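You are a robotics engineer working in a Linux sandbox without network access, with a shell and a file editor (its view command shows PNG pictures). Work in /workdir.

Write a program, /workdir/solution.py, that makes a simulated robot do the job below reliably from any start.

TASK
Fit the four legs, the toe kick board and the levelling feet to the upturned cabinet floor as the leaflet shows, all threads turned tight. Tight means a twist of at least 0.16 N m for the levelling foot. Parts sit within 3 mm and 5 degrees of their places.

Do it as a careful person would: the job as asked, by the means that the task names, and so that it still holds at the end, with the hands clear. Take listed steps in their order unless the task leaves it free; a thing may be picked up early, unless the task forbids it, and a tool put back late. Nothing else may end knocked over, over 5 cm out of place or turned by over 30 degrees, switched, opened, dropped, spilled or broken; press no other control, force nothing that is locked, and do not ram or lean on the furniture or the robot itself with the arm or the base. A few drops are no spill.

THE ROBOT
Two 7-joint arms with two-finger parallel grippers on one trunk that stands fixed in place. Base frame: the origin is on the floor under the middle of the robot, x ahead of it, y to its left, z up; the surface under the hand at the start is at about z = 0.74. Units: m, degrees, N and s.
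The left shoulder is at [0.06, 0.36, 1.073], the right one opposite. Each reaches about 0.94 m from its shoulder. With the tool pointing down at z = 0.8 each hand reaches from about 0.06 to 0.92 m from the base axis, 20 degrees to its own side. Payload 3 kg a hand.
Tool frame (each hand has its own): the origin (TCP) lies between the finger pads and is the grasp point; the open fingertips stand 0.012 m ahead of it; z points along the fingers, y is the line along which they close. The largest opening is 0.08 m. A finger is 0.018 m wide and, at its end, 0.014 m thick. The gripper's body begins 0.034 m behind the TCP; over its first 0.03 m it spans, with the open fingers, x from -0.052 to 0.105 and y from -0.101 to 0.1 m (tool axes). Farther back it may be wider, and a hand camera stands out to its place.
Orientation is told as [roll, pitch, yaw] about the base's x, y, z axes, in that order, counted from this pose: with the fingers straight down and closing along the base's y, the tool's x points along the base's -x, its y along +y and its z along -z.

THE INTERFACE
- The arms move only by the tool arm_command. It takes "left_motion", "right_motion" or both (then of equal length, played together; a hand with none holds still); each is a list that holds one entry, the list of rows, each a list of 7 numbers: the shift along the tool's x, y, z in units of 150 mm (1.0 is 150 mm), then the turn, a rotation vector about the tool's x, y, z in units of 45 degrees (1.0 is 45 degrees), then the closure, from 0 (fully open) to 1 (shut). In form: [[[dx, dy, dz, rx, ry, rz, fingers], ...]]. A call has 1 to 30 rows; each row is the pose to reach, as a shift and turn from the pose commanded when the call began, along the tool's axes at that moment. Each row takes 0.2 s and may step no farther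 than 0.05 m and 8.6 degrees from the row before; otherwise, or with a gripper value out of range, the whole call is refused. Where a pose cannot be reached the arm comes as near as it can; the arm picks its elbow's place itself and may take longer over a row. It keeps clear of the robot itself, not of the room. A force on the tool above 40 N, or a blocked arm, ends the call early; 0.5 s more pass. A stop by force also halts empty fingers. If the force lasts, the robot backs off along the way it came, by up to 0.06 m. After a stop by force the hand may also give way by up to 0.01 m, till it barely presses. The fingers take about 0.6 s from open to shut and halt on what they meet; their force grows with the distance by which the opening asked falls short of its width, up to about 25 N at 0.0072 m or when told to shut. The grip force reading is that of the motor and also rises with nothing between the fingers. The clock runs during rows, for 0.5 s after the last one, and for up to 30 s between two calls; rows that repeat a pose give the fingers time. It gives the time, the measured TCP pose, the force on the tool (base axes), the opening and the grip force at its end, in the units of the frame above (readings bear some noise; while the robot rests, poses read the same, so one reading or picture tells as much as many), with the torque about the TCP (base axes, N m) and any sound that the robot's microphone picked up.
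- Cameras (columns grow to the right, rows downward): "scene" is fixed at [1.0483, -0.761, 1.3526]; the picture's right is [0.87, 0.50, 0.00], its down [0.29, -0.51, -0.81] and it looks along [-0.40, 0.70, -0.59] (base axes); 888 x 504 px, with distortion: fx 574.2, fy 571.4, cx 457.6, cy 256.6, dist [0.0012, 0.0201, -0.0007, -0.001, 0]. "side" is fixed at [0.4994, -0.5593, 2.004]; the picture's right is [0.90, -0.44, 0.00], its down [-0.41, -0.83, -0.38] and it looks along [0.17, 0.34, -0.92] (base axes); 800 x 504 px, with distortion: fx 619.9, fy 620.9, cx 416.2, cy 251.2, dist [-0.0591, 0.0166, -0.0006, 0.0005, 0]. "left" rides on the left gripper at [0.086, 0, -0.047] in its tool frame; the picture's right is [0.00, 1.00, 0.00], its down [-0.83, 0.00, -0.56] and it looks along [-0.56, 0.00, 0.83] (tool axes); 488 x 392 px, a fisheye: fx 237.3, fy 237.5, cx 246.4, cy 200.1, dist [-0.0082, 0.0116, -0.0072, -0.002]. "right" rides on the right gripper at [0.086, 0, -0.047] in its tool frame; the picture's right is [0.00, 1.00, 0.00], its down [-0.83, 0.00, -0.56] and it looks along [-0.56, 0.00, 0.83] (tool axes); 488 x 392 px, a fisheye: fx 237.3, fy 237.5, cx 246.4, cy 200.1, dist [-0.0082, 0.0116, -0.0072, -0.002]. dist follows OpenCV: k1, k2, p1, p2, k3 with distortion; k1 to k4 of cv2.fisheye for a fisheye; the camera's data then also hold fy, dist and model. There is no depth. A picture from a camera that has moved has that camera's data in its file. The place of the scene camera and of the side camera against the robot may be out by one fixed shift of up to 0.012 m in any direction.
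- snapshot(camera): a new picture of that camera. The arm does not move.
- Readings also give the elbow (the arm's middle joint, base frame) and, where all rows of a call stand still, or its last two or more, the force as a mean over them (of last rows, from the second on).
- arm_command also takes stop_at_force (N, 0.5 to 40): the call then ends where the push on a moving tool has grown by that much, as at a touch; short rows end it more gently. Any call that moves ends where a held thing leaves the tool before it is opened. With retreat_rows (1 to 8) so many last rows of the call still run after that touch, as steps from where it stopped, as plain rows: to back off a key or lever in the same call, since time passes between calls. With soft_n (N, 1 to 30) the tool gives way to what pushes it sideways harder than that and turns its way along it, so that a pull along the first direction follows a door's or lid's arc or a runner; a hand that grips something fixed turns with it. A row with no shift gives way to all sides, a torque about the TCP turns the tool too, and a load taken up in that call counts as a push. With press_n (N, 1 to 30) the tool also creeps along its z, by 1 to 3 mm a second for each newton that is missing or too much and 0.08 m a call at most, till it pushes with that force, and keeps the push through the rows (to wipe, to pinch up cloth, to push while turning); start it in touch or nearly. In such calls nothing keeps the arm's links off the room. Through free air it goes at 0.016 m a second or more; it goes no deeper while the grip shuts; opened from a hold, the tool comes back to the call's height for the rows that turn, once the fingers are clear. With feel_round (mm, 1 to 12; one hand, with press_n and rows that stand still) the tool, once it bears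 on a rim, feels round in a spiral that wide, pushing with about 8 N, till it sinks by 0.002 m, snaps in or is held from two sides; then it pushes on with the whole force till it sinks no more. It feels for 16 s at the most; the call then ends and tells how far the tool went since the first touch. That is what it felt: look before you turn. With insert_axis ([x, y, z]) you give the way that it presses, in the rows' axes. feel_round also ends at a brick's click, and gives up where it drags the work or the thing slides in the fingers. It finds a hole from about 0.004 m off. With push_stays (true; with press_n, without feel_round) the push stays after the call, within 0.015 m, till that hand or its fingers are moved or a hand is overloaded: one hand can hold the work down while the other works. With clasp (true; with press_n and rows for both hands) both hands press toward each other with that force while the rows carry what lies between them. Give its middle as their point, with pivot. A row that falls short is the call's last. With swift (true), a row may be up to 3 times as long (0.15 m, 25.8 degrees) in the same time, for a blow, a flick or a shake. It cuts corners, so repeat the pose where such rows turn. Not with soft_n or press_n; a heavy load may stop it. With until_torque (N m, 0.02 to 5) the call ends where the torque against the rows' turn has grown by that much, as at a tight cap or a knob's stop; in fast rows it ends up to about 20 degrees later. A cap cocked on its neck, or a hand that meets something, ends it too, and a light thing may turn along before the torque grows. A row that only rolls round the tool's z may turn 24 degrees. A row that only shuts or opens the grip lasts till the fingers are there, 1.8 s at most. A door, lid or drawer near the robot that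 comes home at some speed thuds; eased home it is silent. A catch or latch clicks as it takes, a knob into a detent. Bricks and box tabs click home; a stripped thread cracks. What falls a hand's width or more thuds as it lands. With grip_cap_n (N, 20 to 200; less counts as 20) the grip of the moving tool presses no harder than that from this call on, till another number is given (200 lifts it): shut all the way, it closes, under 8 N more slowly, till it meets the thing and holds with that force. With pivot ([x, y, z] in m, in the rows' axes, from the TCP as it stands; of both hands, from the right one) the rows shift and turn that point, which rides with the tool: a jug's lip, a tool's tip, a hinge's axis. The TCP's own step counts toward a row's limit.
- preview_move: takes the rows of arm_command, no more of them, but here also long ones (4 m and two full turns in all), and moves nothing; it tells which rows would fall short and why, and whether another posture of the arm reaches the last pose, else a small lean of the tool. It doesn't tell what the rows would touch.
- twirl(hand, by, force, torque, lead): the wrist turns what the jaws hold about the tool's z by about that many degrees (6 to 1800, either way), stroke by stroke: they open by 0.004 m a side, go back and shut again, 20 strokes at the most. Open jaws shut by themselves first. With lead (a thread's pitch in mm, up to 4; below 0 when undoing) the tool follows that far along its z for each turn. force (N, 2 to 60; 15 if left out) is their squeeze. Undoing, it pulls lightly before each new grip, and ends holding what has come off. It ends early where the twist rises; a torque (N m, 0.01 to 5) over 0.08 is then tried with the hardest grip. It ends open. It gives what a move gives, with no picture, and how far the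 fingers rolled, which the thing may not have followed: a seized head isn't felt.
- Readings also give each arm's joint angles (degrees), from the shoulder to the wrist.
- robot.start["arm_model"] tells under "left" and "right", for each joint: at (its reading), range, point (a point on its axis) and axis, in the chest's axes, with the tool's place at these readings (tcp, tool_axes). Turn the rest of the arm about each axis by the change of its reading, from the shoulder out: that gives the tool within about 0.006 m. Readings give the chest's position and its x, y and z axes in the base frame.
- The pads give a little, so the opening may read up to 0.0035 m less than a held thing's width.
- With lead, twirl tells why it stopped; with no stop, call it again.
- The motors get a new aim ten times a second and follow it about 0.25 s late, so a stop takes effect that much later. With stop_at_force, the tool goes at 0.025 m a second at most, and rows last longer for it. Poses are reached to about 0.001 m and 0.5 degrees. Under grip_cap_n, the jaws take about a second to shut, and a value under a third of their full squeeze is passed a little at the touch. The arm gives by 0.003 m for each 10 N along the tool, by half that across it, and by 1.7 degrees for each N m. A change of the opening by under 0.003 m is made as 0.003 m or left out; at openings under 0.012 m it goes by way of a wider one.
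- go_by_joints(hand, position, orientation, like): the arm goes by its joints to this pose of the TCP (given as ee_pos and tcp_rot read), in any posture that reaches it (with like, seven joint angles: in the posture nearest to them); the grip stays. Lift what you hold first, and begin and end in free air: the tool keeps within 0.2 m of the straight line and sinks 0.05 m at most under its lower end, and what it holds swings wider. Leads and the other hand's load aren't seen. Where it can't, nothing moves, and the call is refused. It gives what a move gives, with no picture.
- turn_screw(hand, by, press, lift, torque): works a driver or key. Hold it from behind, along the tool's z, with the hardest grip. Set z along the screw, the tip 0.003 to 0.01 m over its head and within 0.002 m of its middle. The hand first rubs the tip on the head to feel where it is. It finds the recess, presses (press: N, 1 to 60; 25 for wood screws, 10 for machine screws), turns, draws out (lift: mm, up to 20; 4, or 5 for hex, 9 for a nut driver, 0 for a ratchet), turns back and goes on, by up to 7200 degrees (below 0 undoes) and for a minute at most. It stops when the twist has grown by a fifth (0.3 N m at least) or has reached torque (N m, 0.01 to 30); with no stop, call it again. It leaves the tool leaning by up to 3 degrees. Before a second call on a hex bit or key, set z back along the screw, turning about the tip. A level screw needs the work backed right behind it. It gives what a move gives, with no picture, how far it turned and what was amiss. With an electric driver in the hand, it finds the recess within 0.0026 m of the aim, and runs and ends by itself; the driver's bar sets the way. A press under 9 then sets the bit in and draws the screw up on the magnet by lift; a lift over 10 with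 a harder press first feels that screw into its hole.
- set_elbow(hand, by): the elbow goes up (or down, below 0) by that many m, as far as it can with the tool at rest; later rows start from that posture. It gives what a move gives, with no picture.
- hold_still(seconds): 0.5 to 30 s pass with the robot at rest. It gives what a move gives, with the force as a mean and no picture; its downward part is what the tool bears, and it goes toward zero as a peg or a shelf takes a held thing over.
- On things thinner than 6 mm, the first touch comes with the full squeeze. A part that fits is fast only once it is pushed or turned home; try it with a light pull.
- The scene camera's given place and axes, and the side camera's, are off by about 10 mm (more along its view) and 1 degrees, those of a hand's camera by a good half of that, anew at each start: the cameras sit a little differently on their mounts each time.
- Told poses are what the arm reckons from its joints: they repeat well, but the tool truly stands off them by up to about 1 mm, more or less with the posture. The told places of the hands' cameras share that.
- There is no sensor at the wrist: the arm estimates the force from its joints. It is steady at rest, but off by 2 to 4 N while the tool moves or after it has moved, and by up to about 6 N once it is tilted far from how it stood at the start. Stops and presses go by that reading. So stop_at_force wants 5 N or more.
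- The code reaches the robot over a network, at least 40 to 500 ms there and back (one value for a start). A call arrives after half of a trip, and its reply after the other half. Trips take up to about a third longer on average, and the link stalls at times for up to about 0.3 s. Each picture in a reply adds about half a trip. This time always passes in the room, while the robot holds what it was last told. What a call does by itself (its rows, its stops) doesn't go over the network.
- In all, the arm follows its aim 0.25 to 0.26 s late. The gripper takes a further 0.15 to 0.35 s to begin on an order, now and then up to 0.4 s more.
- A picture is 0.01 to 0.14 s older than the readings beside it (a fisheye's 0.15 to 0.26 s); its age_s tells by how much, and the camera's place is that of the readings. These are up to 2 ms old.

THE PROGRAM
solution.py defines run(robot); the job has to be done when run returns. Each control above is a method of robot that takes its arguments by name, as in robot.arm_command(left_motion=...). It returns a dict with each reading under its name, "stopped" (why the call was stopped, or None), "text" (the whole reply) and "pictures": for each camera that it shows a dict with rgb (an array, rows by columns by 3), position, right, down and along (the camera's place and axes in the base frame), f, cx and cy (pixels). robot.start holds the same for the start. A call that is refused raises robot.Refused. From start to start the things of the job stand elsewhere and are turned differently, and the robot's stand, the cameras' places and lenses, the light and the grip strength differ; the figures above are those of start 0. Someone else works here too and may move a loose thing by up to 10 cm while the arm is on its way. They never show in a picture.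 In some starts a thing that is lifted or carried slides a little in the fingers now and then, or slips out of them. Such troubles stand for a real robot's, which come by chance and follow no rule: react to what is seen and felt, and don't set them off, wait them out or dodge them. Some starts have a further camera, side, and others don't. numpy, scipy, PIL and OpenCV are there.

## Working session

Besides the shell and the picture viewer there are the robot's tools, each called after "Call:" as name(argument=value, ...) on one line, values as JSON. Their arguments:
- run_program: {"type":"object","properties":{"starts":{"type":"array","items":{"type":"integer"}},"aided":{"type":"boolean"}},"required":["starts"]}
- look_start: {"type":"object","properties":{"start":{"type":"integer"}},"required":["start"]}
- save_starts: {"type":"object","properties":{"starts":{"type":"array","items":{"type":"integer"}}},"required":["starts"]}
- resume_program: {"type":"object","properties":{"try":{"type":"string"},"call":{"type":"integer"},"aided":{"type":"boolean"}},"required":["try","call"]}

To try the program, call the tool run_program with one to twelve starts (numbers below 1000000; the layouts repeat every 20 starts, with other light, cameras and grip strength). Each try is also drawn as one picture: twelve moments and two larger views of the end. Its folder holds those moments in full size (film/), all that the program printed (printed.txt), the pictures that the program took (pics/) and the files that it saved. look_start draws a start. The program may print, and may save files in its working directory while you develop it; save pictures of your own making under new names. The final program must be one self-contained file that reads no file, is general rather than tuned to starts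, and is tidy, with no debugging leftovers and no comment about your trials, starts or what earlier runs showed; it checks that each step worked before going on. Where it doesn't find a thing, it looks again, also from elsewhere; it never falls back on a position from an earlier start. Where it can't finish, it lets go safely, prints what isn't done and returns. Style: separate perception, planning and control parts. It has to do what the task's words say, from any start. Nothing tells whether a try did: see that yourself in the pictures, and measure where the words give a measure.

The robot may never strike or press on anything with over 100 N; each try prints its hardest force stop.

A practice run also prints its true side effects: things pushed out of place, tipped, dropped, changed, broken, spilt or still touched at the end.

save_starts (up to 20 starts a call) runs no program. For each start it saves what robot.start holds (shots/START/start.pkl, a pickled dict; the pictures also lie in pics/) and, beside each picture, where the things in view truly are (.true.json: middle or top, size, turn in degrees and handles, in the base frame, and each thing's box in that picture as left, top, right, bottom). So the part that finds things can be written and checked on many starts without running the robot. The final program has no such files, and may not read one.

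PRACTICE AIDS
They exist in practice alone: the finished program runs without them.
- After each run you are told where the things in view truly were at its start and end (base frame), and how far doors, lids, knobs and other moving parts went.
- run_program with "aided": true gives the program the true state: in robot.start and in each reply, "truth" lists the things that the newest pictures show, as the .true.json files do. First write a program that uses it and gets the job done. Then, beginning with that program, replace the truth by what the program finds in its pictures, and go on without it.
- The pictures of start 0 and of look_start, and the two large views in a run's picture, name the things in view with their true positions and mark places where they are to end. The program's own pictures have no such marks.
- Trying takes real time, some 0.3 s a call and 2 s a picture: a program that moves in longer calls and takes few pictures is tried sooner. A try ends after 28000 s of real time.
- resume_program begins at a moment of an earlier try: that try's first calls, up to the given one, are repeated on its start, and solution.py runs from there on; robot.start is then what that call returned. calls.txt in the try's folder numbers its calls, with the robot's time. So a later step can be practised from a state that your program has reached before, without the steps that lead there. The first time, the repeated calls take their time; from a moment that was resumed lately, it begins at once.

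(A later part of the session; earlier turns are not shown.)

```bash
cd /workdir && cat src/p3_planning.py
```

```text
# =============================================================================================
# Planning
# =============================================================================================

WRIST_BACK, WRIST_OFFSET, WRIST_RADIUS, ARM_LENGTH = 0.207, 0.088, 0.06, 0.719
MOST_TILT, MOST_ROLL, LEAST_SPARE = 66, 148, 0.004
HAND_POINTS = surface_points(HAND_SOLIDS, 0.06)
FINGER_POINTS = surface_points(finger_solids(0.05), 0.06)


def tool_at(position, heading=0.0, tilt=0.0):
    """A tool pose whose fingers point down and, by the tilt, toward the heading."""
    return upright(position, heading) @ turn(Y, -tilt) @ TOOL_DOWN


class Reach:
    """Where an arm can take its tool.  The methods take one pose or many."""

    def __init__(self, shoulder):
        self.shoulder, self.side = shoulder, np.sign(shoulder[1])
        self.rest = tool_at(shoulder + (0.44, 0.09 * self.side, -0.02))

    def _inward(self, tools):
        """The direction across the tool in which the wrist stands off toward the shoulder."""
        along, back = tools[..., :3, 2], self.shoulder - tools[..., :3, 3]
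        return unit(back - along * np.sum(back * along, axis=-1, keepdims=True))

    def wrist(self, tools):
        return tools[..., :3, 3] - WRIST_BACK * tools[..., :3, 2] + WRIST_OFFSET * self._inward(tools)

    def spare(self, tools):
        """By how much the arm could stretch farther."""
        return ARM_LENGTH - np.linalg.norm(self.wrist(tools) - self.shoulder, axis=-1)

    def roll(self, tools):
        """How far the last joint is from the middle of its range."""
        inward = self._inward(tools)
        sine, cosine = (np.sum(inward * tools[..., :3, axis], axis=-1) for axis in (1, 0))
        return wrap(np.degrees(np.arctan2(sine, cosine)) + 45 * self.side)

    def heading(self, position):
        return np.degrees(np.arctan2(position[1] - self.shoulder[1], position[0] - self.shoulder[0]))

    def strain(self, tools):
        """How awkward tool poses are; inf where they are out of reach or meet the table."""
        tilt, spare, roll = angle_between(tools[..., :3, 2], -Z), self.spare(tools), self.roll(tools)
        lowest = [(tools[..., 2, :3] @ points.T).min(axis=-1) + tools[..., 2, 3] - TABLE_Z
                  for points in (FINGER_POINTS, HAND_POINTS)]
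        possible = ((tilt < MOST_TILT) & (spare > LEAST_SPARE) & (np.abs(roll) < MOST_ROLL)
                    & (lowest[0] > 0.001) & (lowest[1] > 0.005)
                    & (self.wrist(tools)[..., 2] > TABLE_Z + WRIST_RADIUS))
        cost = ((tilt / 25) ** 2 + ((roll - 45 * self.side) / 200) ** 2
                + np.maximum(np.abs(roll) - 130, 0) / 12 + np.maximum(0.018 - spare, 0) / 0.02)
        return np.where(possible, cost, np.inf)

    def between(self, start, goal, count=40):
        """Poses on the straight way between two, turning the way round that the last joint allows."""
        poses = []
        for share in np.linspace(0, 1, count):
            along = unit((1 - share) * start[:3, 2] + share * goal[:3, 2])
            pose = shift((1 - share) * start[:3, 3] + share * goal[:3, 3])
            across = unit(np.cross(along, -X))
            pose[:3, :3] = np.column_stack([np.cross(across, along), across, along])
            roll = (1 - share) * self.roll(start) + share * self.roll(goal)
            poses.append(pose @ turn(Z, self.roll(pose) - roll))
        return np.array(poses)

    def vantages(self, centre):
        """Tool poses from which the camera sees a spot on the table from several sides."""
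        poses = []
        for turned, tilt, height in ((80 * self.side, 0, 0.93), (0, 0, 0.99), (0, 28, 0.95), (-95 * self.side, 0, 0.93)):
            heading = self.heading(centre) + turned
            pose = tool_at(transform(upright([*centre[:2], height], heading), (-0.05 - 0.004 * tilt, 0, 0)), heading, tilt)
            while self.spare(pose) < 0.02:
                pose[:2, 3] += 0.01 * unit(self.shoulder - pose[:3, 3])[:2]
            poses.append(pose)
        return poses


# ---- Keeping clear of things

class Obstacles:
    """Points on the surfaces of some things."""

    def __init__(self, things):
        self.points = np.vstack([np.zeros((0, 3))] + [transform(thing.pose, SURFACES[thing.kind])
                                                      for thing in things])

    def gap(self, solids, pose, most=0.1):
        """The distance to some solids at a pose, up to a limit."""
        low = np.min([solid.centre - solid.half for solid in solids], axis=0) - most
        high = np.max([solid.centre + solid.half for solid in solids], axis=0) + most
        points = transform(invert(pose), self.points)
        points = points[np.all((points > low) & (points < high), axis=1)]
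        return min(signed_distance(solid, points).min(initial=most) for solid in solids)

    def admit(self, reach, tool, opening, margin=0.0007):
        """Whether the fingers, the hand and the wrist have room."""
        wide = margin + 0.005
        return (self.gap(finger_solids(opening), tool, margin) >= margin and self.gap(HAND_SOLIDS, tool, wide) >= wide
                and np.linalg.norm(self.points - reach.wrist(tool), axis=1).min(initial=1) > WRIST_RADIUS + margin)


def route(reach, start, goal, opening, obstacles, load=None):
    """Waypoints from above a start to above a goal, no higher than it takes to pass over everything."""
    def passable(tool):
        if not obstacles.admit(reach, tool, opening, 0.012):
            return False
        if load is None:
            return True
        hanging = raised(tool @ invert(start) @ load.pose, -0.015)
        return (obstacles.gap(load.solids, hanging, 0.012) >= 0.012
                and transform(hanging, SURFACES[load.kind])[:, 2].min() > TABLE_Z + 0.012)

    crossing = reach.between(start, goal)
    for height in np.arange(min(start[2, 3], goal[2, 3]), 1.05, 0.01):
        crossing[:, 2, 3] = np.maximum(crossing[:, 2, 3], height)
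        if all(map(passable, crossing[::2])):
            break
    return list(crossing)


# ---- Grasps, as tool poses in the frame of the part

# The approach is where the fingers shut; the hold is where the tool then is against the part.
Grasp = namedtuple("Grasp", "approach hold opening cost")
TILTS = [*range(-40, 41, 5), *range(-140, -45, 10), *range(50, 141, 10)]
FINGER_ROOM = 0.024


def round_grasps(point, width, backs, cost=0.0, headings=range(0, 360, 15), tilts=TILTS):
    """Grasps across a round body from all sides; backs tells what it costs to stay back by so much."""
    return [Grasp(pose, pose, min(width + FINGER_ROOM, FULL_OPENING), cost + extra)
            for heading in headings for tilt in tilts for tool in [tool_at(point, heading, tilt)]
            for back, extra in backs.items() for pose in [tool @ shift(0, 0, -back)]]


def plate_grasps():
    """Grasps on the board's long edges.  Taken askew, the plate turns flat to the pads as they shut."""
    grasps = []
    for over, x, heading, tilt, askew in itertools.product((0, 180), (0, -0.025, 0.025, -0.05, 0.05), (0, 180),
                                                           (0, -15, -30), range(-54, 55, 9)):
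        hold = turn(Y, over) @ tool_at((x, 0, BOARD_HEIGHT / 2 - 0.022 - 0.00015 * tilt), heading, tilt)
        approach = hold @ shift(0, 0, -0.004 * bool(askew)) @ turn(X, askew)
        grasps.append(Grasp(approach, hold, 0.04 + abs(askew) * 0.0007, abs(x) * 40 + abs(askew) / 9))
    return grasps


GRASPS = {
    "leg": [grasp for below, cost in ((0.025, 0), (0.012, 0.7), (0.04, 0.7)) for grasp in round_grasps(
        (0, 0, LEG_HEIGHT - below), 2 * LEG_RADIUS, {0: 0, 0.003: 0.2, 0.006: 0.5, 0.01: 1.5}, cost)],
    "foot": (round_grasps((0, 0, FOOT_THICKNESS / 2), 2 * FOOT_RADIUS, {0: 0, 0.007: 0.1, 0.0095: 0.3, 0.012: 1})
             + round_grasps((0, 0, -0.013), 2 * STUD_RADIUS, {0: 0}, 1, tilts=range(-140, 141, 10))),
    "board": plate_grasps(),
}
BODY_POINTS = {"leg": [(0, 0, 0.036), (0, 0, 0.018), (0, 0, 0.055)], "foot": [(0, 0, 0.002)],
               "board": [(x, -RING_OFFSET, np.mean(RING_Z)) for x in (-0.105, 0.105)]}
# A grasp on a ring is good enough for turning the board over on the table.
TABLE_GRASPS = {**GRASPS, "board": GRASPS["board"] + [
    grasp for ring in BODY_POINTS["board"]
    for grasp in round_grasps(ring, 2 * RING_RADIUS, {0: 0, 0.004: 0.5}, 4, (-90, 90), range(-140, 141, 5))]}


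def rough_grasps(part):
    """Grasps from above, however a part lies: good only for getting it out of a corner."""
    return [Grasp(pose, pose, FULL_OPENING, grasp.cost)
            for point in transform(part.pose, BODY_POINTS[part.kind])
            for grasp in round_grasps(point, 0, {0: 0, 0.004: 0.3, 0.008: 1}, tilts=range(-30, 31, 15))
            for pose in [invert(part.pose) @ grasp.approach]
            if part.kind == "foot" or abs(pose[2, 1]) < 0.65]


def floor_grasps(scene):
    """Grasps by which to draw the floor along: on each socket, or on the topmost part in it."""
    grasps = []
    for x, y in SOCKETS:
        point, width = (x, y, 0.02), SOCKET_WIDTH
        for part in scene.riders(scene.floor):
            seat = transform(invert(scene.floor.pose), part.pose[:3, 3])
            if part.kind != "board" and np.hypot(seat[0] - x, seat[1] - y) < 0.02:
                rise, radius = (LEG_HEIGHT - 0.03, LEG_RADIUS) if part.kind == "leg" else (FOOT_THICKNESS, FOOT_RADIUS)
                point, width = seat + rise * Z, 2 * radius
        grasps += round_grasps(point, width, {0: 0}, 20 * point[2] + 2 * y, QUARTER_TURNS, (0, -15, 15))
    return grasps


# ---- Choosing what goes where

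class Move(namedtuple("Move", "cost arm part grasp place yaw")):
    """A part taken by a grasp and put in a place.  Start and end are the tool's poses."""

    @property
    def start(self):
        return self.part.pose @ self.grasp.approach

    @property
    def end(self):
        return self.place.pose(self.yaw) @ self.grasp.hold


Drag = namedtuple("Drag", "arm part start end")
CRADLE_OPENING, HANDY_DISTANCE = 0.016, 0.68

# How a part may be laid on the table: by how much it is tipped over when it is let go, how high
# above the table that is, and by how much it is tipped over when it has settled.
RESTS = {"leg": [(90, 0, 90)], "foot": [(56, 0, 56), (76, 0.008, 56), (80, 0.02, 56)],
         "board": [(30, 0, 36), (5, 0, 36), (-145, 0, -90)]}


def on_table(kind, spot, attitude):
    """The pose of a part that touches the table over a spot, turned as in another pose."""
    pose = shift(np.append(spot, 0) - attitude[:3, 3]) @ attitude
    return raised(pose, TABLE_Z - transform(pose, SURFACES[kind])[:, 2].min())


class Planner:
    """Chooses arms, grasps and places from what is believed about the scene."""

    def __init__(self, scene, arms):
        self.scene, self.arms = scene, arms
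        self.failed_tools, self.openings = [], {}

    def _distrust(self, tools):
        """What it costs to try again tool poses like those that did not work."""
        return sum(3.0 * (np.linalg.norm(tools[..., :3, 3] - failed[:3, 3], axis=-1) < 0.015)
                   * (np.sum(tools[..., :3, :3] * failed[:3, :3], axis=(-2, -1)) > 2.88)
                   for failed in self.failed_tools)

    def _within_reach(self, part, pose, places, arms, grasps):
        """The moves of a part from a pose (None: it is in the hand) to the places, the easiest first."""
        approaches, holds, _, costs = (np.array(column) for column in zip(*grasps))
        picks = dict.fromkeys(arms, costs)
        if pose is not None:
            tools = pose @ approaches
            picks = {arm: costs + arm.reach.strain(tools) + self._distrust(tools) for arm in arms}
        targets = [(arm, place, yaw) for arm in arms for place in places for yaw in place.yaws]
        table = np.full((len(targets), len(grasps)), np.inf)
        for row, (arm, place, yaw) in zip(table, targets):
            usable = np.isfinite(picks[arm])
            row[usable] = picks[arm][usable] + arm.reach.strain(place.pose(yaw) @ holds[usable])
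        possible = np.flatnonzero(np.isfinite(table))
        for index in possible[np.argsort(table.flat[possible])]:
            arm, place, yaw = targets[index // len(grasps)]
            yield Move(table.flat[index], arm, part, grasps[index % len(grasps)], place, yaw)

    def _opening(self, arm, tool, widest, obstacles):
        """How far the fingers can be open on their way down to a pose; None if there is no room."""
        key = arm, tool.tobytes()
        if key not in self.openings:
            self.openings[key] = next((opening for opening in (widest, widest - FINGER_ROOM / 2) if all(
                obstacles.admit(arm.reach, raised(tool, rise), opening) for rise in (0, 0.015, 0.03))), None)
        return self.openings[key]

    def moves(self, part, places, pose=None, grasps=None):
        """The moves of a part to the places for which there is also room, the easiest first.

        They begin where the part is, be that in a hand, or else at a given pose.
        """
        holders = [arm for arm in self.arms if arm.load is part and pose is None]
        if holders:
            grasps = [Grasp(arm.hold, arm.hold, min(arm.opening + FINGER_ROOM, FULL_OPENING), 0) for arm in holders]
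        pose = part.pose if pose is None else pose
        riders = self.scene.riders(part)
        others = self.scene.known(part, *riders)
        before, after = Obstacles(others + riders + [part.at(pose)]), Obstacles(others)
        trials = 0
        for move in self._within_reach(part, None if holders else pose, places, holders or self.arms,
                                       grasps or GRASPS[part.kind]):
            grasp = move.grasp
            opening = grasp.opening if holders else self._opening(move.arm, pose @ grasp.approach, grasp.opening, before)
            if opening:
                if after.admit(move.arm.reach, move.end, grasp.opening):
                    yield move._replace(grasp=grasp._replace(opening=opening))
                trials += 1
                if trials > 600:
                    return

    def next_moves(self, parts):
        """Moves that bring one of the parts to a place in the work or nearer to that, the best first.

        Parts that lie about come first.  Parts and places are paired so that no part is left with a
        place that no arm can take it to.
        """
        def least_cost(part, place):
            moves = self._within_reach(part, part.pose, [place], self.arms, GRASPS[part.kind])
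            return next((move.cost for move in moves), 100)

        self.openings.clear()
        parts = sorted(parts, key=lambda part: (part.place is not None, part.pose[0, 3]))
        places = self.scene.open_goals(parts[0].kind)
        rows, columns = linear_sum_assignment([[least_cost(part, place) for place in places] for part in parts])
        paired = {parts[row]: [places[column]] for row, column in zip(rows, columns)}
        group = [part for part in parts if part.place is None] or parts
        for part in group:
            yield from itertools.islice(self.moves(part, paired.get(part, places)), 4)
        for part in group:
            yield from itertools.islice(self.moves(part, places), 4)
        for part in group:
            yield from self.detours(part, places)
        for part in group:
            if all(arm.load is not part for arm in self.arms):
                yield from self.drags(part)
                yield from self.clearings(part)

    def detours(self, part, goals):
        """Moves that put a part in a stand or on the table so that it can be taken better from there."""
        stands = self.scene.free(self.scene.stands[part.kind])
        if part.place is None:
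            yield from itertools.islice(self.moves(part, stands), 4)
        spots = self.free_spots(part)
        yield from self.layings(part, None, spots, goals + stands, 0)
        if part.kind == "board":
            yield from self.layings(part, None, spots, goals + stands, 1)
        yield from itertools.islice(self.moves(part, self.places_aside(part), grasps=rough_grasps(part)), 4)

    def layings(self, part, pose, spots, places, further):
        """Moves onto the table from which a part gets to one of the places by so many further layings."""
        for spot, turned, (tipped, height, settled) in itertools.product(spots, range(0, 360, 60), RESTS[part.kind]):
            facing = turn(Z, min((arm.reach.heading(spot) for arm in self.arms), key=abs) + turned - 90)
            release, rest = (on_table(part.kind, spot, facing @ turn(X, angle)) for angle in (tipped, settled))
            if self.has_room(part, rest):
                place = Place(None, raised(release, height), (0,) if part.kind == "board" else range(0, 360, 15))
                moves = list(itertools.islice(self.moves(part, [place], pose, TABLE_GRASPS[part.kind]), 2))
                if moves and any(self.layings(part, rest, [spot], places, further - 1) if further
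                                 else self.moves(part, places, rest)):
                    yield from moves

    def clearings(self, part):
        """Moves that take the nearest other parts out of the work again, to make room around a part."""
        for other in sorted(self.scene.removable(), key=lambda other: distance(other.pose, part.pose)):
            yield from itertools.islice(self.moves(other, self.scene.free(self.scene.stands[other.kind])), 4)

    def free_spots(self, part):
        """Some spots on the table with much room around them, the handiest first."""
        points = table_points(0.01)
        bare = self.scene.is_bare(points) | (signed_distance(part.solids[0], transform(invert(part.pose), points)) < 0.04)
        room = 0.01 * cv2.distanceTransform(np.pad(np.uint8(bare), 1), cv2.DIST_L2, 3)[1:-1, 1:-1]
        merit = (4 * np.minimum(room, 0.1) - np.abs(points[..., 0] - HANDY_DISTANCE)
                 - np.linalg.norm(points - part.pose[:3, 3], axis=-1) / 2)
        spots = []
        for spot in points[room > 0.04][np.argsort(-merit[room > 0.04])][:, :2]:
            if len(spots) < 6 and all(np.linalg.norm(spot - other) > 0.1 for other in spots):
                spots.append(spot)
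        return spots

    def has_room(self, part, pose):
        """Whether a part would lie clear of all else and well inside the table's edges."""
        return (self.scene.is_over_table(transform(pose, SURFACES[part.kind]))
                and Obstacles(self.scene.known(part)).gap(part.solids, pose) > 0.025)

    def places_aside(self, part):
        """Places on the table for a part that stays tipped as it is."""
        poses = [on_table(part.kind, spot, turn(Z, turned) @ part.pose)
                 for spot in self.free_spots(part) for turned in (0, -45, 45, -90, 90)]
        return [Place(None, pose) for pose in poses if self.has_room(part, pose)]

    def drags(self, part):
        """Ways to draw a part into the open with the fingertips pressed on top of it, the best first."""
        surface = transform(part.pose, surface_points(part.solids[:1], 0.004))
        top = surface[surface[:, 2] > surface[:, 2].max() - 0.002].mean(axis=0)
        obstacles, walls = Obstacles(self.scene.known(part)), Obstacles(self.scene.known(part))
        walls.points = walls.points[walls.points[:, 2] > surface[:, 2].min() + 0.004]
        ways = {}
        for direction, length in itertools.product(range(0, 360, 30), (0.05, 0.03)):
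            way = length * turn(Z, direction)[:3, 0]
            gaps = [walls.gap(part.solids, shift(share * way) @ part.pose) for share in (0, 0.25, 0.5, 1)]
            if min(gaps) > min(gaps[0], 0) - 0.001 and self.scene.is_over_table(surface + way):
                ways[gaps[-1] - abs(top[0] + way[0] - HANDY_DISTANCE) / 2] = way
        for merit in sorted(ways, reverse=True):
            options = []
            for arm, heading, tilt in itertools.product(self.arms, range(0, 360, 15), (0, 20)):
                start = tool_at(top + FINGERTIP * Z, heading, tilt)
                tools = np.array([shift(share * ways[merit]) @ start for share in (0, 0.5, 1)])
                cost = arm.reach.strain(tools).max() + self._distrust(start) + abs(start[:3, 1] @ part.pose[:3, 2])
                if np.isfinite(cost) and all(obstacles.admit(arm.reach, tool, CRADLE_OPENING) for tool in tools):
                    options.append((cost, Drag(arm, part, start, tools[-1])))
            yield from (drag for _, drag in sorted(options, key=lambda option: option[0])[:2])

    def socket_spare(self, floor_pose):
        """By how much the arms could stretch farther when working straight down at the farthest socket."""
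        tools = np.array([tool_at(transform(floor_pose, (x, y, LEG_HEIGHT + 0.05))) for x, y in SOCKETS])
        return np.max([arm.reach.spare(tools) for arm in self.arms], axis=0).min()

    def is_handy(self, working_pose):
        """Whether the floor lies near enough to its working place."""
        pose = self.scene.floor.pose
        return (self.socket_spare(pose) > 0.025 and distance(pose, working_pose) < 0.025
                and abs(wrap(yaw_of(pose) - yaw_of(working_pose))) < 7)

    def working_place(self):
        """The nearest place for the floor, square to the robot, with all sockets in reach and room around it."""
        floor, obstacles = self.scene.floor, Obstacles(self.scene.known(self.scene.floor))
        steps = sorted(itertools.product(np.arange(-0.25, 0.25, 0.005), repeat=2), key=lambda step: np.hypot(*step))
        for room in (0.075, 0.05, 0.02):
            for step in steps:
                pose = upright(floor.pose[:3, 3] + (*step, 0), -90)
                if self.socket_spare(pose) > 0.05 and obstacles.gap(floor.solids[:1], pose) > room:
                    return Place(None, pose)
        return None
```

```bash
cd /workdir && cat src/p4_control.py
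```

```text
# =============================================================================================
# Control
# =============================================================================================

SHIFT_UNIT, TURN_UNIT, ROWS_A_CALL, TURN_A_ROW = 0.15, 45.0, 22, 7.5
FREE_STEP, NEAR_STEP, SLOW_STEP = 0.035, 0.02, 0.008  # metres a row


class Mishap(Exception):
    """A step went wrong in a way that another look and another try may mend."""


def spaced(waypoints, step):
    """Evenly spaced poses along waypoints, from after the first to the last."""
    turns = [rotation_between(a, b) for a, b in zip(waypoints, waypoints[1:])]
    efforts = np.cumsum([0] + [max(distance(a, b) / step, np.linalg.norm(turned) / TURN_A_ROW, 1e-6)
                               for a, b, turned in zip(waypoints, waypoints[1:], turns)])
    poses = []
    for index in np.interp(np.linspace(0, efforts[-1], int(efforts[-1]) + 2)[1:], efforts, range(len(efforts))):
        k = min(int(index), len(turns) - 1)
        share = index - k
        pose = waypoints[k] @ turn(turns[k], share * np.linalg.norm(turns[k]))
        pose[:3, 3] += share * (waypoints[k + 1][:3, 3] - waypoints[k][:3, 3])
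        poses.append(pose)
    return poses


class Arm:
    """One arm with its gripper and its camera, and the part that it holds."""

    def __init__(self, robot, name):
        self.robot, self.name = robot, name
        self.reach = Reach(np.add(robot.start["chest position"], robot.start["arm_model"][name]["point"][0]))
        self.closure, self.load, self.hold, self.at_work = 0.0, None, None, False
        self._read(robot.start)
        self.camera = HandCamera(robot.start["pictures"][name], self.pose)

    def _read(self, reply):
        self.pose = shift(reply[self.name + "_ee_pos"])
        self.pose[:3, :3] = Rotation.from_euler("xyz", reply[self.name + "_tcp_rot"], degrees=True).as_matrix()
        self.pose = self.pose @ TOOL_DOWN
        self.opening, self.stopped = reply[self.name + "_gripper_width"], reply.get("stopped") or ""
        if self.load:
            self.load.pose = self.pose @ invert(self.hold)
            if "left the tool" in self.stopped or self.opening < 0.004:
                part, self.load = self.load, None
                part.lose()
                raise Mishap(f"the {part.kind} left the fingers")

    def _motion(self, poses):
        rows = [[*transform(invert(self.pose), pose[:3, 3]) / SHIFT_UNIT,
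                 *rotation_between(self.pose, pose) / TURN_UNIT, self.closure] for pose in poses]
        return {self.name + "_motion": [np.array(rows).tolist()]}

    def _command(self, poses, **options):
        self._read(self.robot.arm_command(**self._motion(poses), **options))

    def can_follow(self, waypoints):
        return "short" not in self.robot.preview_move(**self._motion(waypoints))["text"]

    def follow(self, stretches):
        """Goes through free air along stretches, each some waypoints and a step, and comes to rest."""
        poses = [self.pose]
        for waypoints, step in stretches:
            poses += spaced([poses[-1], *waypoints], step)
        poses = poses[1:] + poses[-1:] * 3
        for part in np.array_split(poses, -(-len(poses) // ROWS_A_CALL)):
            self._command(part)
            if self.stopped:
                self.at_work = True
                raise Mishap(f"the {self.name} arm was stopped: {self.stopped}")

    def go(self, goal, step=NEAR_STEP):
        self.follow([([goal], step)])

    def feel_toward(self, waypoints, force):
        """Goes slowly along waypoints till the push grows by a force.  Returns whether it got there."""
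        poses = spaced([self.pose, *waypoints], 0.01)
        for part in np.array_split(poses + poses[-1:], -(-len(poses) // ROWS_A_CALL)):
            self._command(part, stop_at_force=force)
            if self.stopped:
                return False
        return True

    def feel_for_hole(self, force):
        """Presses the held part down on a rim and feels round for the hole."""
        self._command([self.pose] * 3, press_n=force, feel_round=4, insert_axis=list(-self.pose[2, :3]))

    def press_toward(self, goal, force):
        """Goes slowly to a pose while it keeps pressing down with a force."""
        self._command(spaced([self.pose, goal], 0.004), press_n=force)

    def wait(self, seconds):
        self._read(self.robot.hold_still(seconds=seconds))

    def aim_opening(self, width):
        """Sets the opening that the fingers go to with the next motion."""
        self.closure = float(np.clip(1 - width / FULL_OPENING, 0, 1))

    def shut(self):
        """Shuts the fingers.  Returns whether something is between them."""
        self.aim_opening(0)
        self._command([self.pose])
        return self.opening > 0.006

    def take(self, part, hold):
        self.load, self.hold, part.place = part, hold, None

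    def release(self, width=FULL_OPENING):
        self.load = None
        self.aim_opening(width)
        self._command([self.pose])

    def twirl(self, degrees, torque):
        """Screws in what is between the fingers.  Returns whether the twist rose to the torque."""
        lead = 1000 * THREAD_PITCH * float(np.sign(degrees))
        self._read(self.robot.twirl(hand=self.name, by=degrees, force=20, torque=torque, lead=lead))
        self.aim_opening(self.opening)
        return "torque" in self.stopped

    def look(self):
        view = View(self.camera, self.robot.snapshot(camera=self.name)["pictures"][self.name], self.opening)
        self.pose = view.told_tool
        if self.load:
            self.load.pose = self.pose @ invert(self.hold)
        return view
```

```bash
cd /workdir && cat src/p5_job.py
```

```text
# =============================================================================================
# The job
# =============================================================================================

HOVER = 0.055
TIGHTENING_TORQUE = 0.3
MOST_STEPS = 90
TWISTS = (0, 5, -5, 10, -10)  # degrees by which a spigot that jams is tried
SEARCH_SPOTS = [(0.72, -0.2), (0.72, 0.1), (0.72, -0.5), (0.72, 0.35), (0.88, -0.3), (0.88, 0.2), (0.7, -0.7)]


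class CannotGoOn(Exception):
    """The job cannot be finished."""


class Job:
    """The leaflet's steps: the legs, the board, the feet."""

    def __init__(self, robot):
        self.arms = [Arm(robot, "right"), Arm(robot, "left")]
        self.scene = Scene()
        self.planner = Planner(self.scene, self.arms)
        self.working_place, self.tight, self.passed, self.redone = None, set(), set(), Counter()

    def do(self):
        """Takes one step after the other, each chosen from how things stand after the last."""
        for _ in range(MOST_STEPS):
            try:
                if not self.step():
                    return
            except Mishap as mishap:
                print("Trying again:", mishap)
        raise CannotGoOn("too much went wrong")

    def step(self):
        """Does what is to be done next.  Returns False when there is nothing left."""
        scene = self.scene
        for arm in self.arms:
            self.free(arm)
        if self.working_place is None:
            self.survey()
        while scene.lost:
            self.find(min(scene.lost, key=scene.things.index))
        for kind, parts in scene.stages.items():
            if any(part.place is None for part in parts):
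                self.move_one_of(scene.loose(kind))
                return True
        for kind, parts in scene.stages.items():
            slack = [part for part in parts if kind == "foot" and part not in self.tight]
            if (scene.loose(kind) or slack) and not self.planner.is_handy(self.working_place.pose()):
                self.draw_floor()
            elif scene.loose(kind):
                self.move_one_of(scene.loose(kind))
            elif slack:
                self.tighten(slack[0])
            elif not self.passed >= set(parts):
                self.inspect(parts)
            else:
                continue
            return True
        return False

    def move_one_of(self, parts):
        move = self.first_possible(self.planner.next_moves(parts))
        self.passed -= {move.part, *parts}
        self.tight -= {move.part, *parts}
        if isinstance(move, Drag):
            self.drag(move)
        else:
            self.carry(move)

    def stand_clear(self):
        """Leaves both hands empty and away from the work."""
        for _ in range(3):
            try:
                for arm in self.arms:
                    self.free(arm)
                self.make_way()
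                return
            except Mishap as mishap:
                print("While drawing back:", mishap)

    def left_to_do(self):
        """In words, what has not been done."""
        parts = [part for stage in self.scene.stages.values() for part in stage if part not in self.passed]
        return ", ".join(f"{count} x {kind}" for kind, count in Counter(part.kind for part in parts).items())

    # ---- Getting about

    def travel(self, arm, goal):
        """Takes an arm to a pose over whatever is in the way, the other arm being out of its way."""
        self.make_way(arm)
        self.pass_over(arm, goal)

    def pass_over(self, arm, goal):
        obstacles = Obstacles(self.scene.known(arm.load))
        if not obstacles.admit(arm.reach, goal, arm.opening):
            raise Mishap(f"there is no room where the {arm.name} hand was to go")
        crossing = route(arm.reach, arm.pose, goal, arm.opening, obstacles, arm.load)
        arm.follow([(crossing[:1], NEAR_STEP), (crossing, FREE_STEP), ([goal], NEAR_STEP)])

    def make_way(self, arm=None):
        for other in self.arms:
            if other is not arm and distance(other.pose, other.reach.rest) > 0.02:
                self.pass_over(other, other.reach.rest)

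    def nearest_arm(self, position):
        return max(self.arms, key=lambda arm: arm.reach.spare(tool_at([*position[:2], 0.9])))

    def first_possible(self, moves):
        """The first of some moves whose poses the arm says that it reaches."""
        for move in moves:
            arm = move.arm
            self.make_way(arm)
            stops = [arm.pose, raised(move.start, HOVER), move.start, raised(move.end, HOVER), move.end]
            if arm.can_follow([pose for a, b in zip(stops, stops[1:]) for pose in arm.reach.between(a, b, 6)[1:]]):
                return move
            self.planner.failed_tools.append(move.start)
        raise CannotGoOn("a part lies where no hand can take it")

    # ---- Looking

    def look(self, arm):
        self.scene.views.append(arm.look())
        return self.scene.views[-1]

    def look_around(self, spot, arm=None):
        arm, views = arm or self.nearest_arm(spot), []
        arm.aim_opening(FULL_OPENING)
        for pose in arm.reach.vantages(spot):
            self.travel(arm, pose)
            views.append(self.look(arm))
        return views

    def survey(self):
        """Finds out how each camera sits on its hand, and where everything is."""
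        scene = self.scene
        views = [view for arm in self.arms for view in self.calibrate(arm)]
        for thing in (scene.rack, scene.board):
            scene.search(views, thing)
            thing.lose()
        views = self.find(scene.rack)
        scene.take_stock(views, scene.legs)
        scene.take_stock(views, scene.feet)
        views = self.find(scene.board)
        if not scene.search(views, scene.holder, [standing("holder", scene.board.pose)]):
            self.find(scene.holder)
        scene.note_place(scene.board)
        self.working_place = self.planner.working_place()
        if self.working_place is None:
            raise CannotGoOn("there is no room for the cabinet floor within reach")

    def calibrate(self, arm):
        floor = self.scene.floor
        for spot in ([] if floor.pose is None else [floor.pose[:2, 3]]) + SEARCH_SPOTS:
            views = self.look_around(spot, arm)
            if self.scene.search(views, floor, camera=arm.camera):
                return views
        raise CannotGoOn("the cabinet floor is not to be seen")

    def find(self, thing):
        """Looks for a thing where it was last, then all over the table.  Returns the views that show it."""
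        scene, spots = self.scene, list(SEARCH_SPOTS)
        guesses = [place.pose() for place in scene.free_places(thing.kind)]
        if thing.pose is not None:
            last = thing.pose[:2, 3]
            spots = [last] + sorted(spots, key=lambda spot: np.linalg.norm(spot - last))
            guesses.append(thing.pose)
        for spot in spots:
            views = self.look_around(spot)
            for other in (scene.floor, scene.rack):
                if other in scene.known(thing):
                    scene.refit(views, other, CLEARLY_SEEN)
            if not scene.search(views, thing, guesses):
                continue
            if np.linalg.norm(thing.pose[:2, 3] - spot) > 0.08:
                views = self.look_around(thing.pose[:2, 3])
                if not scene.search(views, thing, [thing.pose]):
                    thing.lose()
                    continue
            scene.note_place(thing)
            return views
        raise CannotGoOn(f"a {thing.kind} is not to be found")

    def confirm(self, view, thing):
        """Corrects the poses of a thing and of what it sits on.  What isn't there counts as lost."""
        root = thing.root
        root_shown = root is thing or self.scene.refit([view], root)
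        if not self.scene.refit([view], thing):
            missing = thing if root_shown else root
            missing.lose()
            raise Mishap(f"the {missing.kind} is not where it was")

    def inspect(self, parts):
        """Looks at some parts from several sides.  What doesn't sit true is to be done again."""
        scene = self.scene
        views = self.look_around(scene.floor.pose[:2, 3])
        if not scene.refit(views, scene.floor):
            scene.floor.lose()
            return
        for part in parts:
            if not scene.refit(views, part):
                part.lose()
            elif scene.misfit(part) < 0.7 + 0.15 * self.redone[part]:
                self.passed.add(part)
            else:
                self.redone[part] += 1
                self.tight.discard(part)
                if part.kind != "foot":
                    part.place = None

    # ---- Taking and letting go

    def grasp(self, move):
        """Hovers over a thing, looks where it is now, goes down around it and shuts the fingers."""
        arm, part, approach = move.arm, move.part, move.grasp.approach
        arm.aim_opening(move.grasp.opening)
        self.travel(arm, raised(part.pose @ approach, HOVER))
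        for _ in range(3):
            before = part.pose
            self.confirm(self.look(arm), part)
            goal = part.pose @ approach
            arm.go(raised(goal, HOVER))
            if distance(before, part.pose) < 0.005:
                break
        arm.at_work = True
        there = arm.feel_toward([goal], 10) or arm.feel_toward([goal], 12) or distance(arm.pose, goal) < 0.006
        if not (there and arm.shut()):
            self.planner.failed_tools.append(goal)
            part.lose()
            raise Mishap(f"the fingers did not get round the {part.kind}")

    def let_go(self, arm):
        """Opens the fingers and draws back."""
        arm.release(min(arm.opening + FINGER_ROOM, FULL_OPENING))
        arm.go(raised(arm.pose, HOVER))
        arm.at_work = False

    def free(self, arm):
        """After a mishap: gets rid of what a hand still holds in the best way that works, and draws back."""
        for way in (self.put_back, self.put_aside, self.set_down):
            try:
                if arm.load:
                    way(arm)
            except Mishap as mishap:
                print("Trying another way:", mishap)
        if arm.at_work:
            self.let_go(arm)

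    def put_back(self, arm):
        self.check_hold(arm, self.look(arm))
        self.put(self.planner.moves(arm.load, self.scene.free(self.scene.stands[arm.load.kind])))

    def put_aside(self, arm):
        self.put(self.planner.moves(arm.load, self.planner.places_aside(arm.load)))

    def set_down(self, arm, height=TABLE_Z + FINGERTIP):
        """Lowers a held part till it rests on something or the tool is at a height, and lets go."""
        arm.load.lose()
        goal = raised(arm.pose, height - arm.pose[2, 3])
        if not arm.feel_toward([goal], 8):
            arm.feel_toward([goal], 6)
        self.let_go(arm)

    # ---- The floor

    def draw_floor(self):
        """Draws the floor to where the hands can work straight down at all four sockets."""
        floor = self.scene.floor
        move = self.first_possible(self.planner.moves(floor, [self.working_place], grasps=floor_grasps(self.scene)))
        arm = move.arm
        self.grasp(move)
        hold = invert(floor.pose) @ arm.pose
        arm.feel_toward([pose @ hold for pose in spaced([floor.pose, move.place.pose()], 0.01)], 25)
        self.scene.move(floor, arm.pose @ invert(hold))
        self.let_go(arm)
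        self.confirm(self.look(arm), floor)

    # ---- Carrying a part to its place

    def carry(self, move):
        arm, part = move.arm, move.part
        self.grasp(move)
        astray = part.place is None
        depth = 0.02 if astray else part.place.depth
        square = move.grasp.approach is move.grasp.hold
        arm.take(part, invert(part.pose) @ arm.pose if square else move.grasp.hold)
        arm.go(raised(arm.pose, depth + 0.015), SLOW_STEP)
        if not move.place.base:
            self.lay_down(move)
            return
        view = self.look(arm)
        if part.kind == "board" and astray:
            self.scene.refit_way_up(view, part)
        self.check_hold(arm, view, spigot=True)
        self.put(itertools.chain(self.planner.moves(part, [move.place]), self.planner.next_moves([part])))

    def put(self, moves):
        """Puts down a held part by the first of some moves."""
        move = next(moves, None)
        if move is None:
            raise Mishap("there is no way to put the part down as it is held")
        if move.place.base:
            self.insert(move)
        else:
            self.lay_down(move)

    def lay_down(self, move):
        goal = move.place.pose(move.yaw) @ move.arm.hold
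        self.travel(move.arm, raised(goal, 0.035))
        self.set_down(move.arm, goal[2, 3] - 0.001)

    def drag(self, drag):
        """Draws a part out of a corner with the fingertips pressed on top of it."""
        arm = drag.arm
        arm.aim_opening(CRADLE_OPENING)
        self.travel(arm, raised(drag.start, 0.03))
        self.planner.failed_tools.append(drag.start)
        drag.part.lose()
        arm.at_work = True
        arm.feel_toward([raised(drag.start, -0.005)], 8)
        arm.press_toward(shift(drag.end[:3, 3] - drag.start[:3, 3]) @ arm.pose, 7)
        arm.go(raised(arm.pose, HOVER))
        arm.at_work = False

    def check_hold(self, arm, view, spigot=False):
        """Sees how the part lies in the fingers now."""
        part = arm.load
        if not self.scene.refit_held(view, part):
            arm.wait(0.5)
            raise Mishap(f"the {part.kind} does not lie in the fingers as it should")
        if spigot and part.kind == "leg":
            self.scene.refit_spigot([view], part)
        arm.hold = invert(part.pose) @ arm.pose

    def insert(self, move):
        """Lines a held part up over its place by sight, pushes it home and lets go."""
        arm, part, place = move.arm, move.part, move.place

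        def above(height, twist=0, veers=0):
            return raised(place.pose(move.yaw + twist), height) @ np.linalg.matrix_power(place.veer, veers) @ arm.hold

        def line_up(height):
            view = self.look(arm)
            self.check_hold(arm, view)
            self.confirm(view, place.base.root)
            if place.base.place:
                self.scene.refit([view], place.base, CLEARLY_SEEN)
            arm.go(above(height))

        def height():
            return part.pose[2, 3] - place.pose()[2, 3]

        def push(goal):
            return arm.feel_toward([goal], 10) or arm.feel_toward([goal], 14)

        self.travel(arm, above(place.depth + 0.03))
        line_up(place.depth + 0.006)
        for attempt in range(4):
            line_up(place.depth + 0.003)
            for twist in TWISTS if part.kind == "leg" else TWISTS[:1]:
                if twist:
                    arm.go(above(height() + 0.003, twist), SLOW_STEP)
                push(above(0.007, twist))
                if height() < 0.009:
                    break
            if attempt and height() > place.depth - 0.003:
                arm.feel_for_hole(12)
            if height() < place.depth - 0.003:
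                push(above(0.007, twist, 1 + attempt // 2))
                push(above(-0.002, twist, 1 + attempt // 2))
            self.check_hold(arm, self.look(arm))
            if height() < 0.0012 + 0.001 * attempt:
                break
            arm.go(above(place.depth + 0.006), SLOW_STEP)
        else:
            raise Mishap(f"the {part.kind} would not go in")
        part.place = place
        self.let_go(arm)
        self.confirm(self.look(arm), part)

    # ---- Tightening

    def tighten(self, foot):
        """Turns a foot till the twist rises, with the hand on the axis of the leg's socket."""
        arm = self.nearest_arm(foot.pose[:3, 3])

        def on_top():
            seat = self.scene.true_seat(foot)
            top = raised(seat, max(foot.pose[2, 3] - seat[2, 3], 0) + FOOT_THICKNESS)[:3, 3]
            return tool_at(top, arm.reach.heading(top))

        arm.aim_opening(2 * FOOT_RADIUS + FINGER_ROOM)
        self.travel(arm, raised(on_top(), 0.04))
        self.confirm(self.look(arm), foot)
        goal = on_top()
        arm.go(raised(goal, 0.02))
        arm.at_work = True
        if not (arm.feel_toward([goal], 10) or arm.feel_toward([goal], 12)):
            raise Mishap("the fingers did not get round the foot")
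        for _ in range(3):
            if arm.twirl(720, TIGHTENING_TORQUE):
                self.tight.add(foot)
                break
        foot.pose = raised(foot.pose, self.scene.true_seat(foot)[2, 3] - foot.pose[2, 3])
        arm.go(raised(arm.pose, 0.04))
        arm.at_work = False
        self.confirm(self.look(arm), foot)


def run(robot):
    job = Job(robot)
    try:
        job.do()
    except CannotGoOn as reason:
        print(f"Not done, since {reason}: {job.left_to_do()}")
    job.stand_clear()
```

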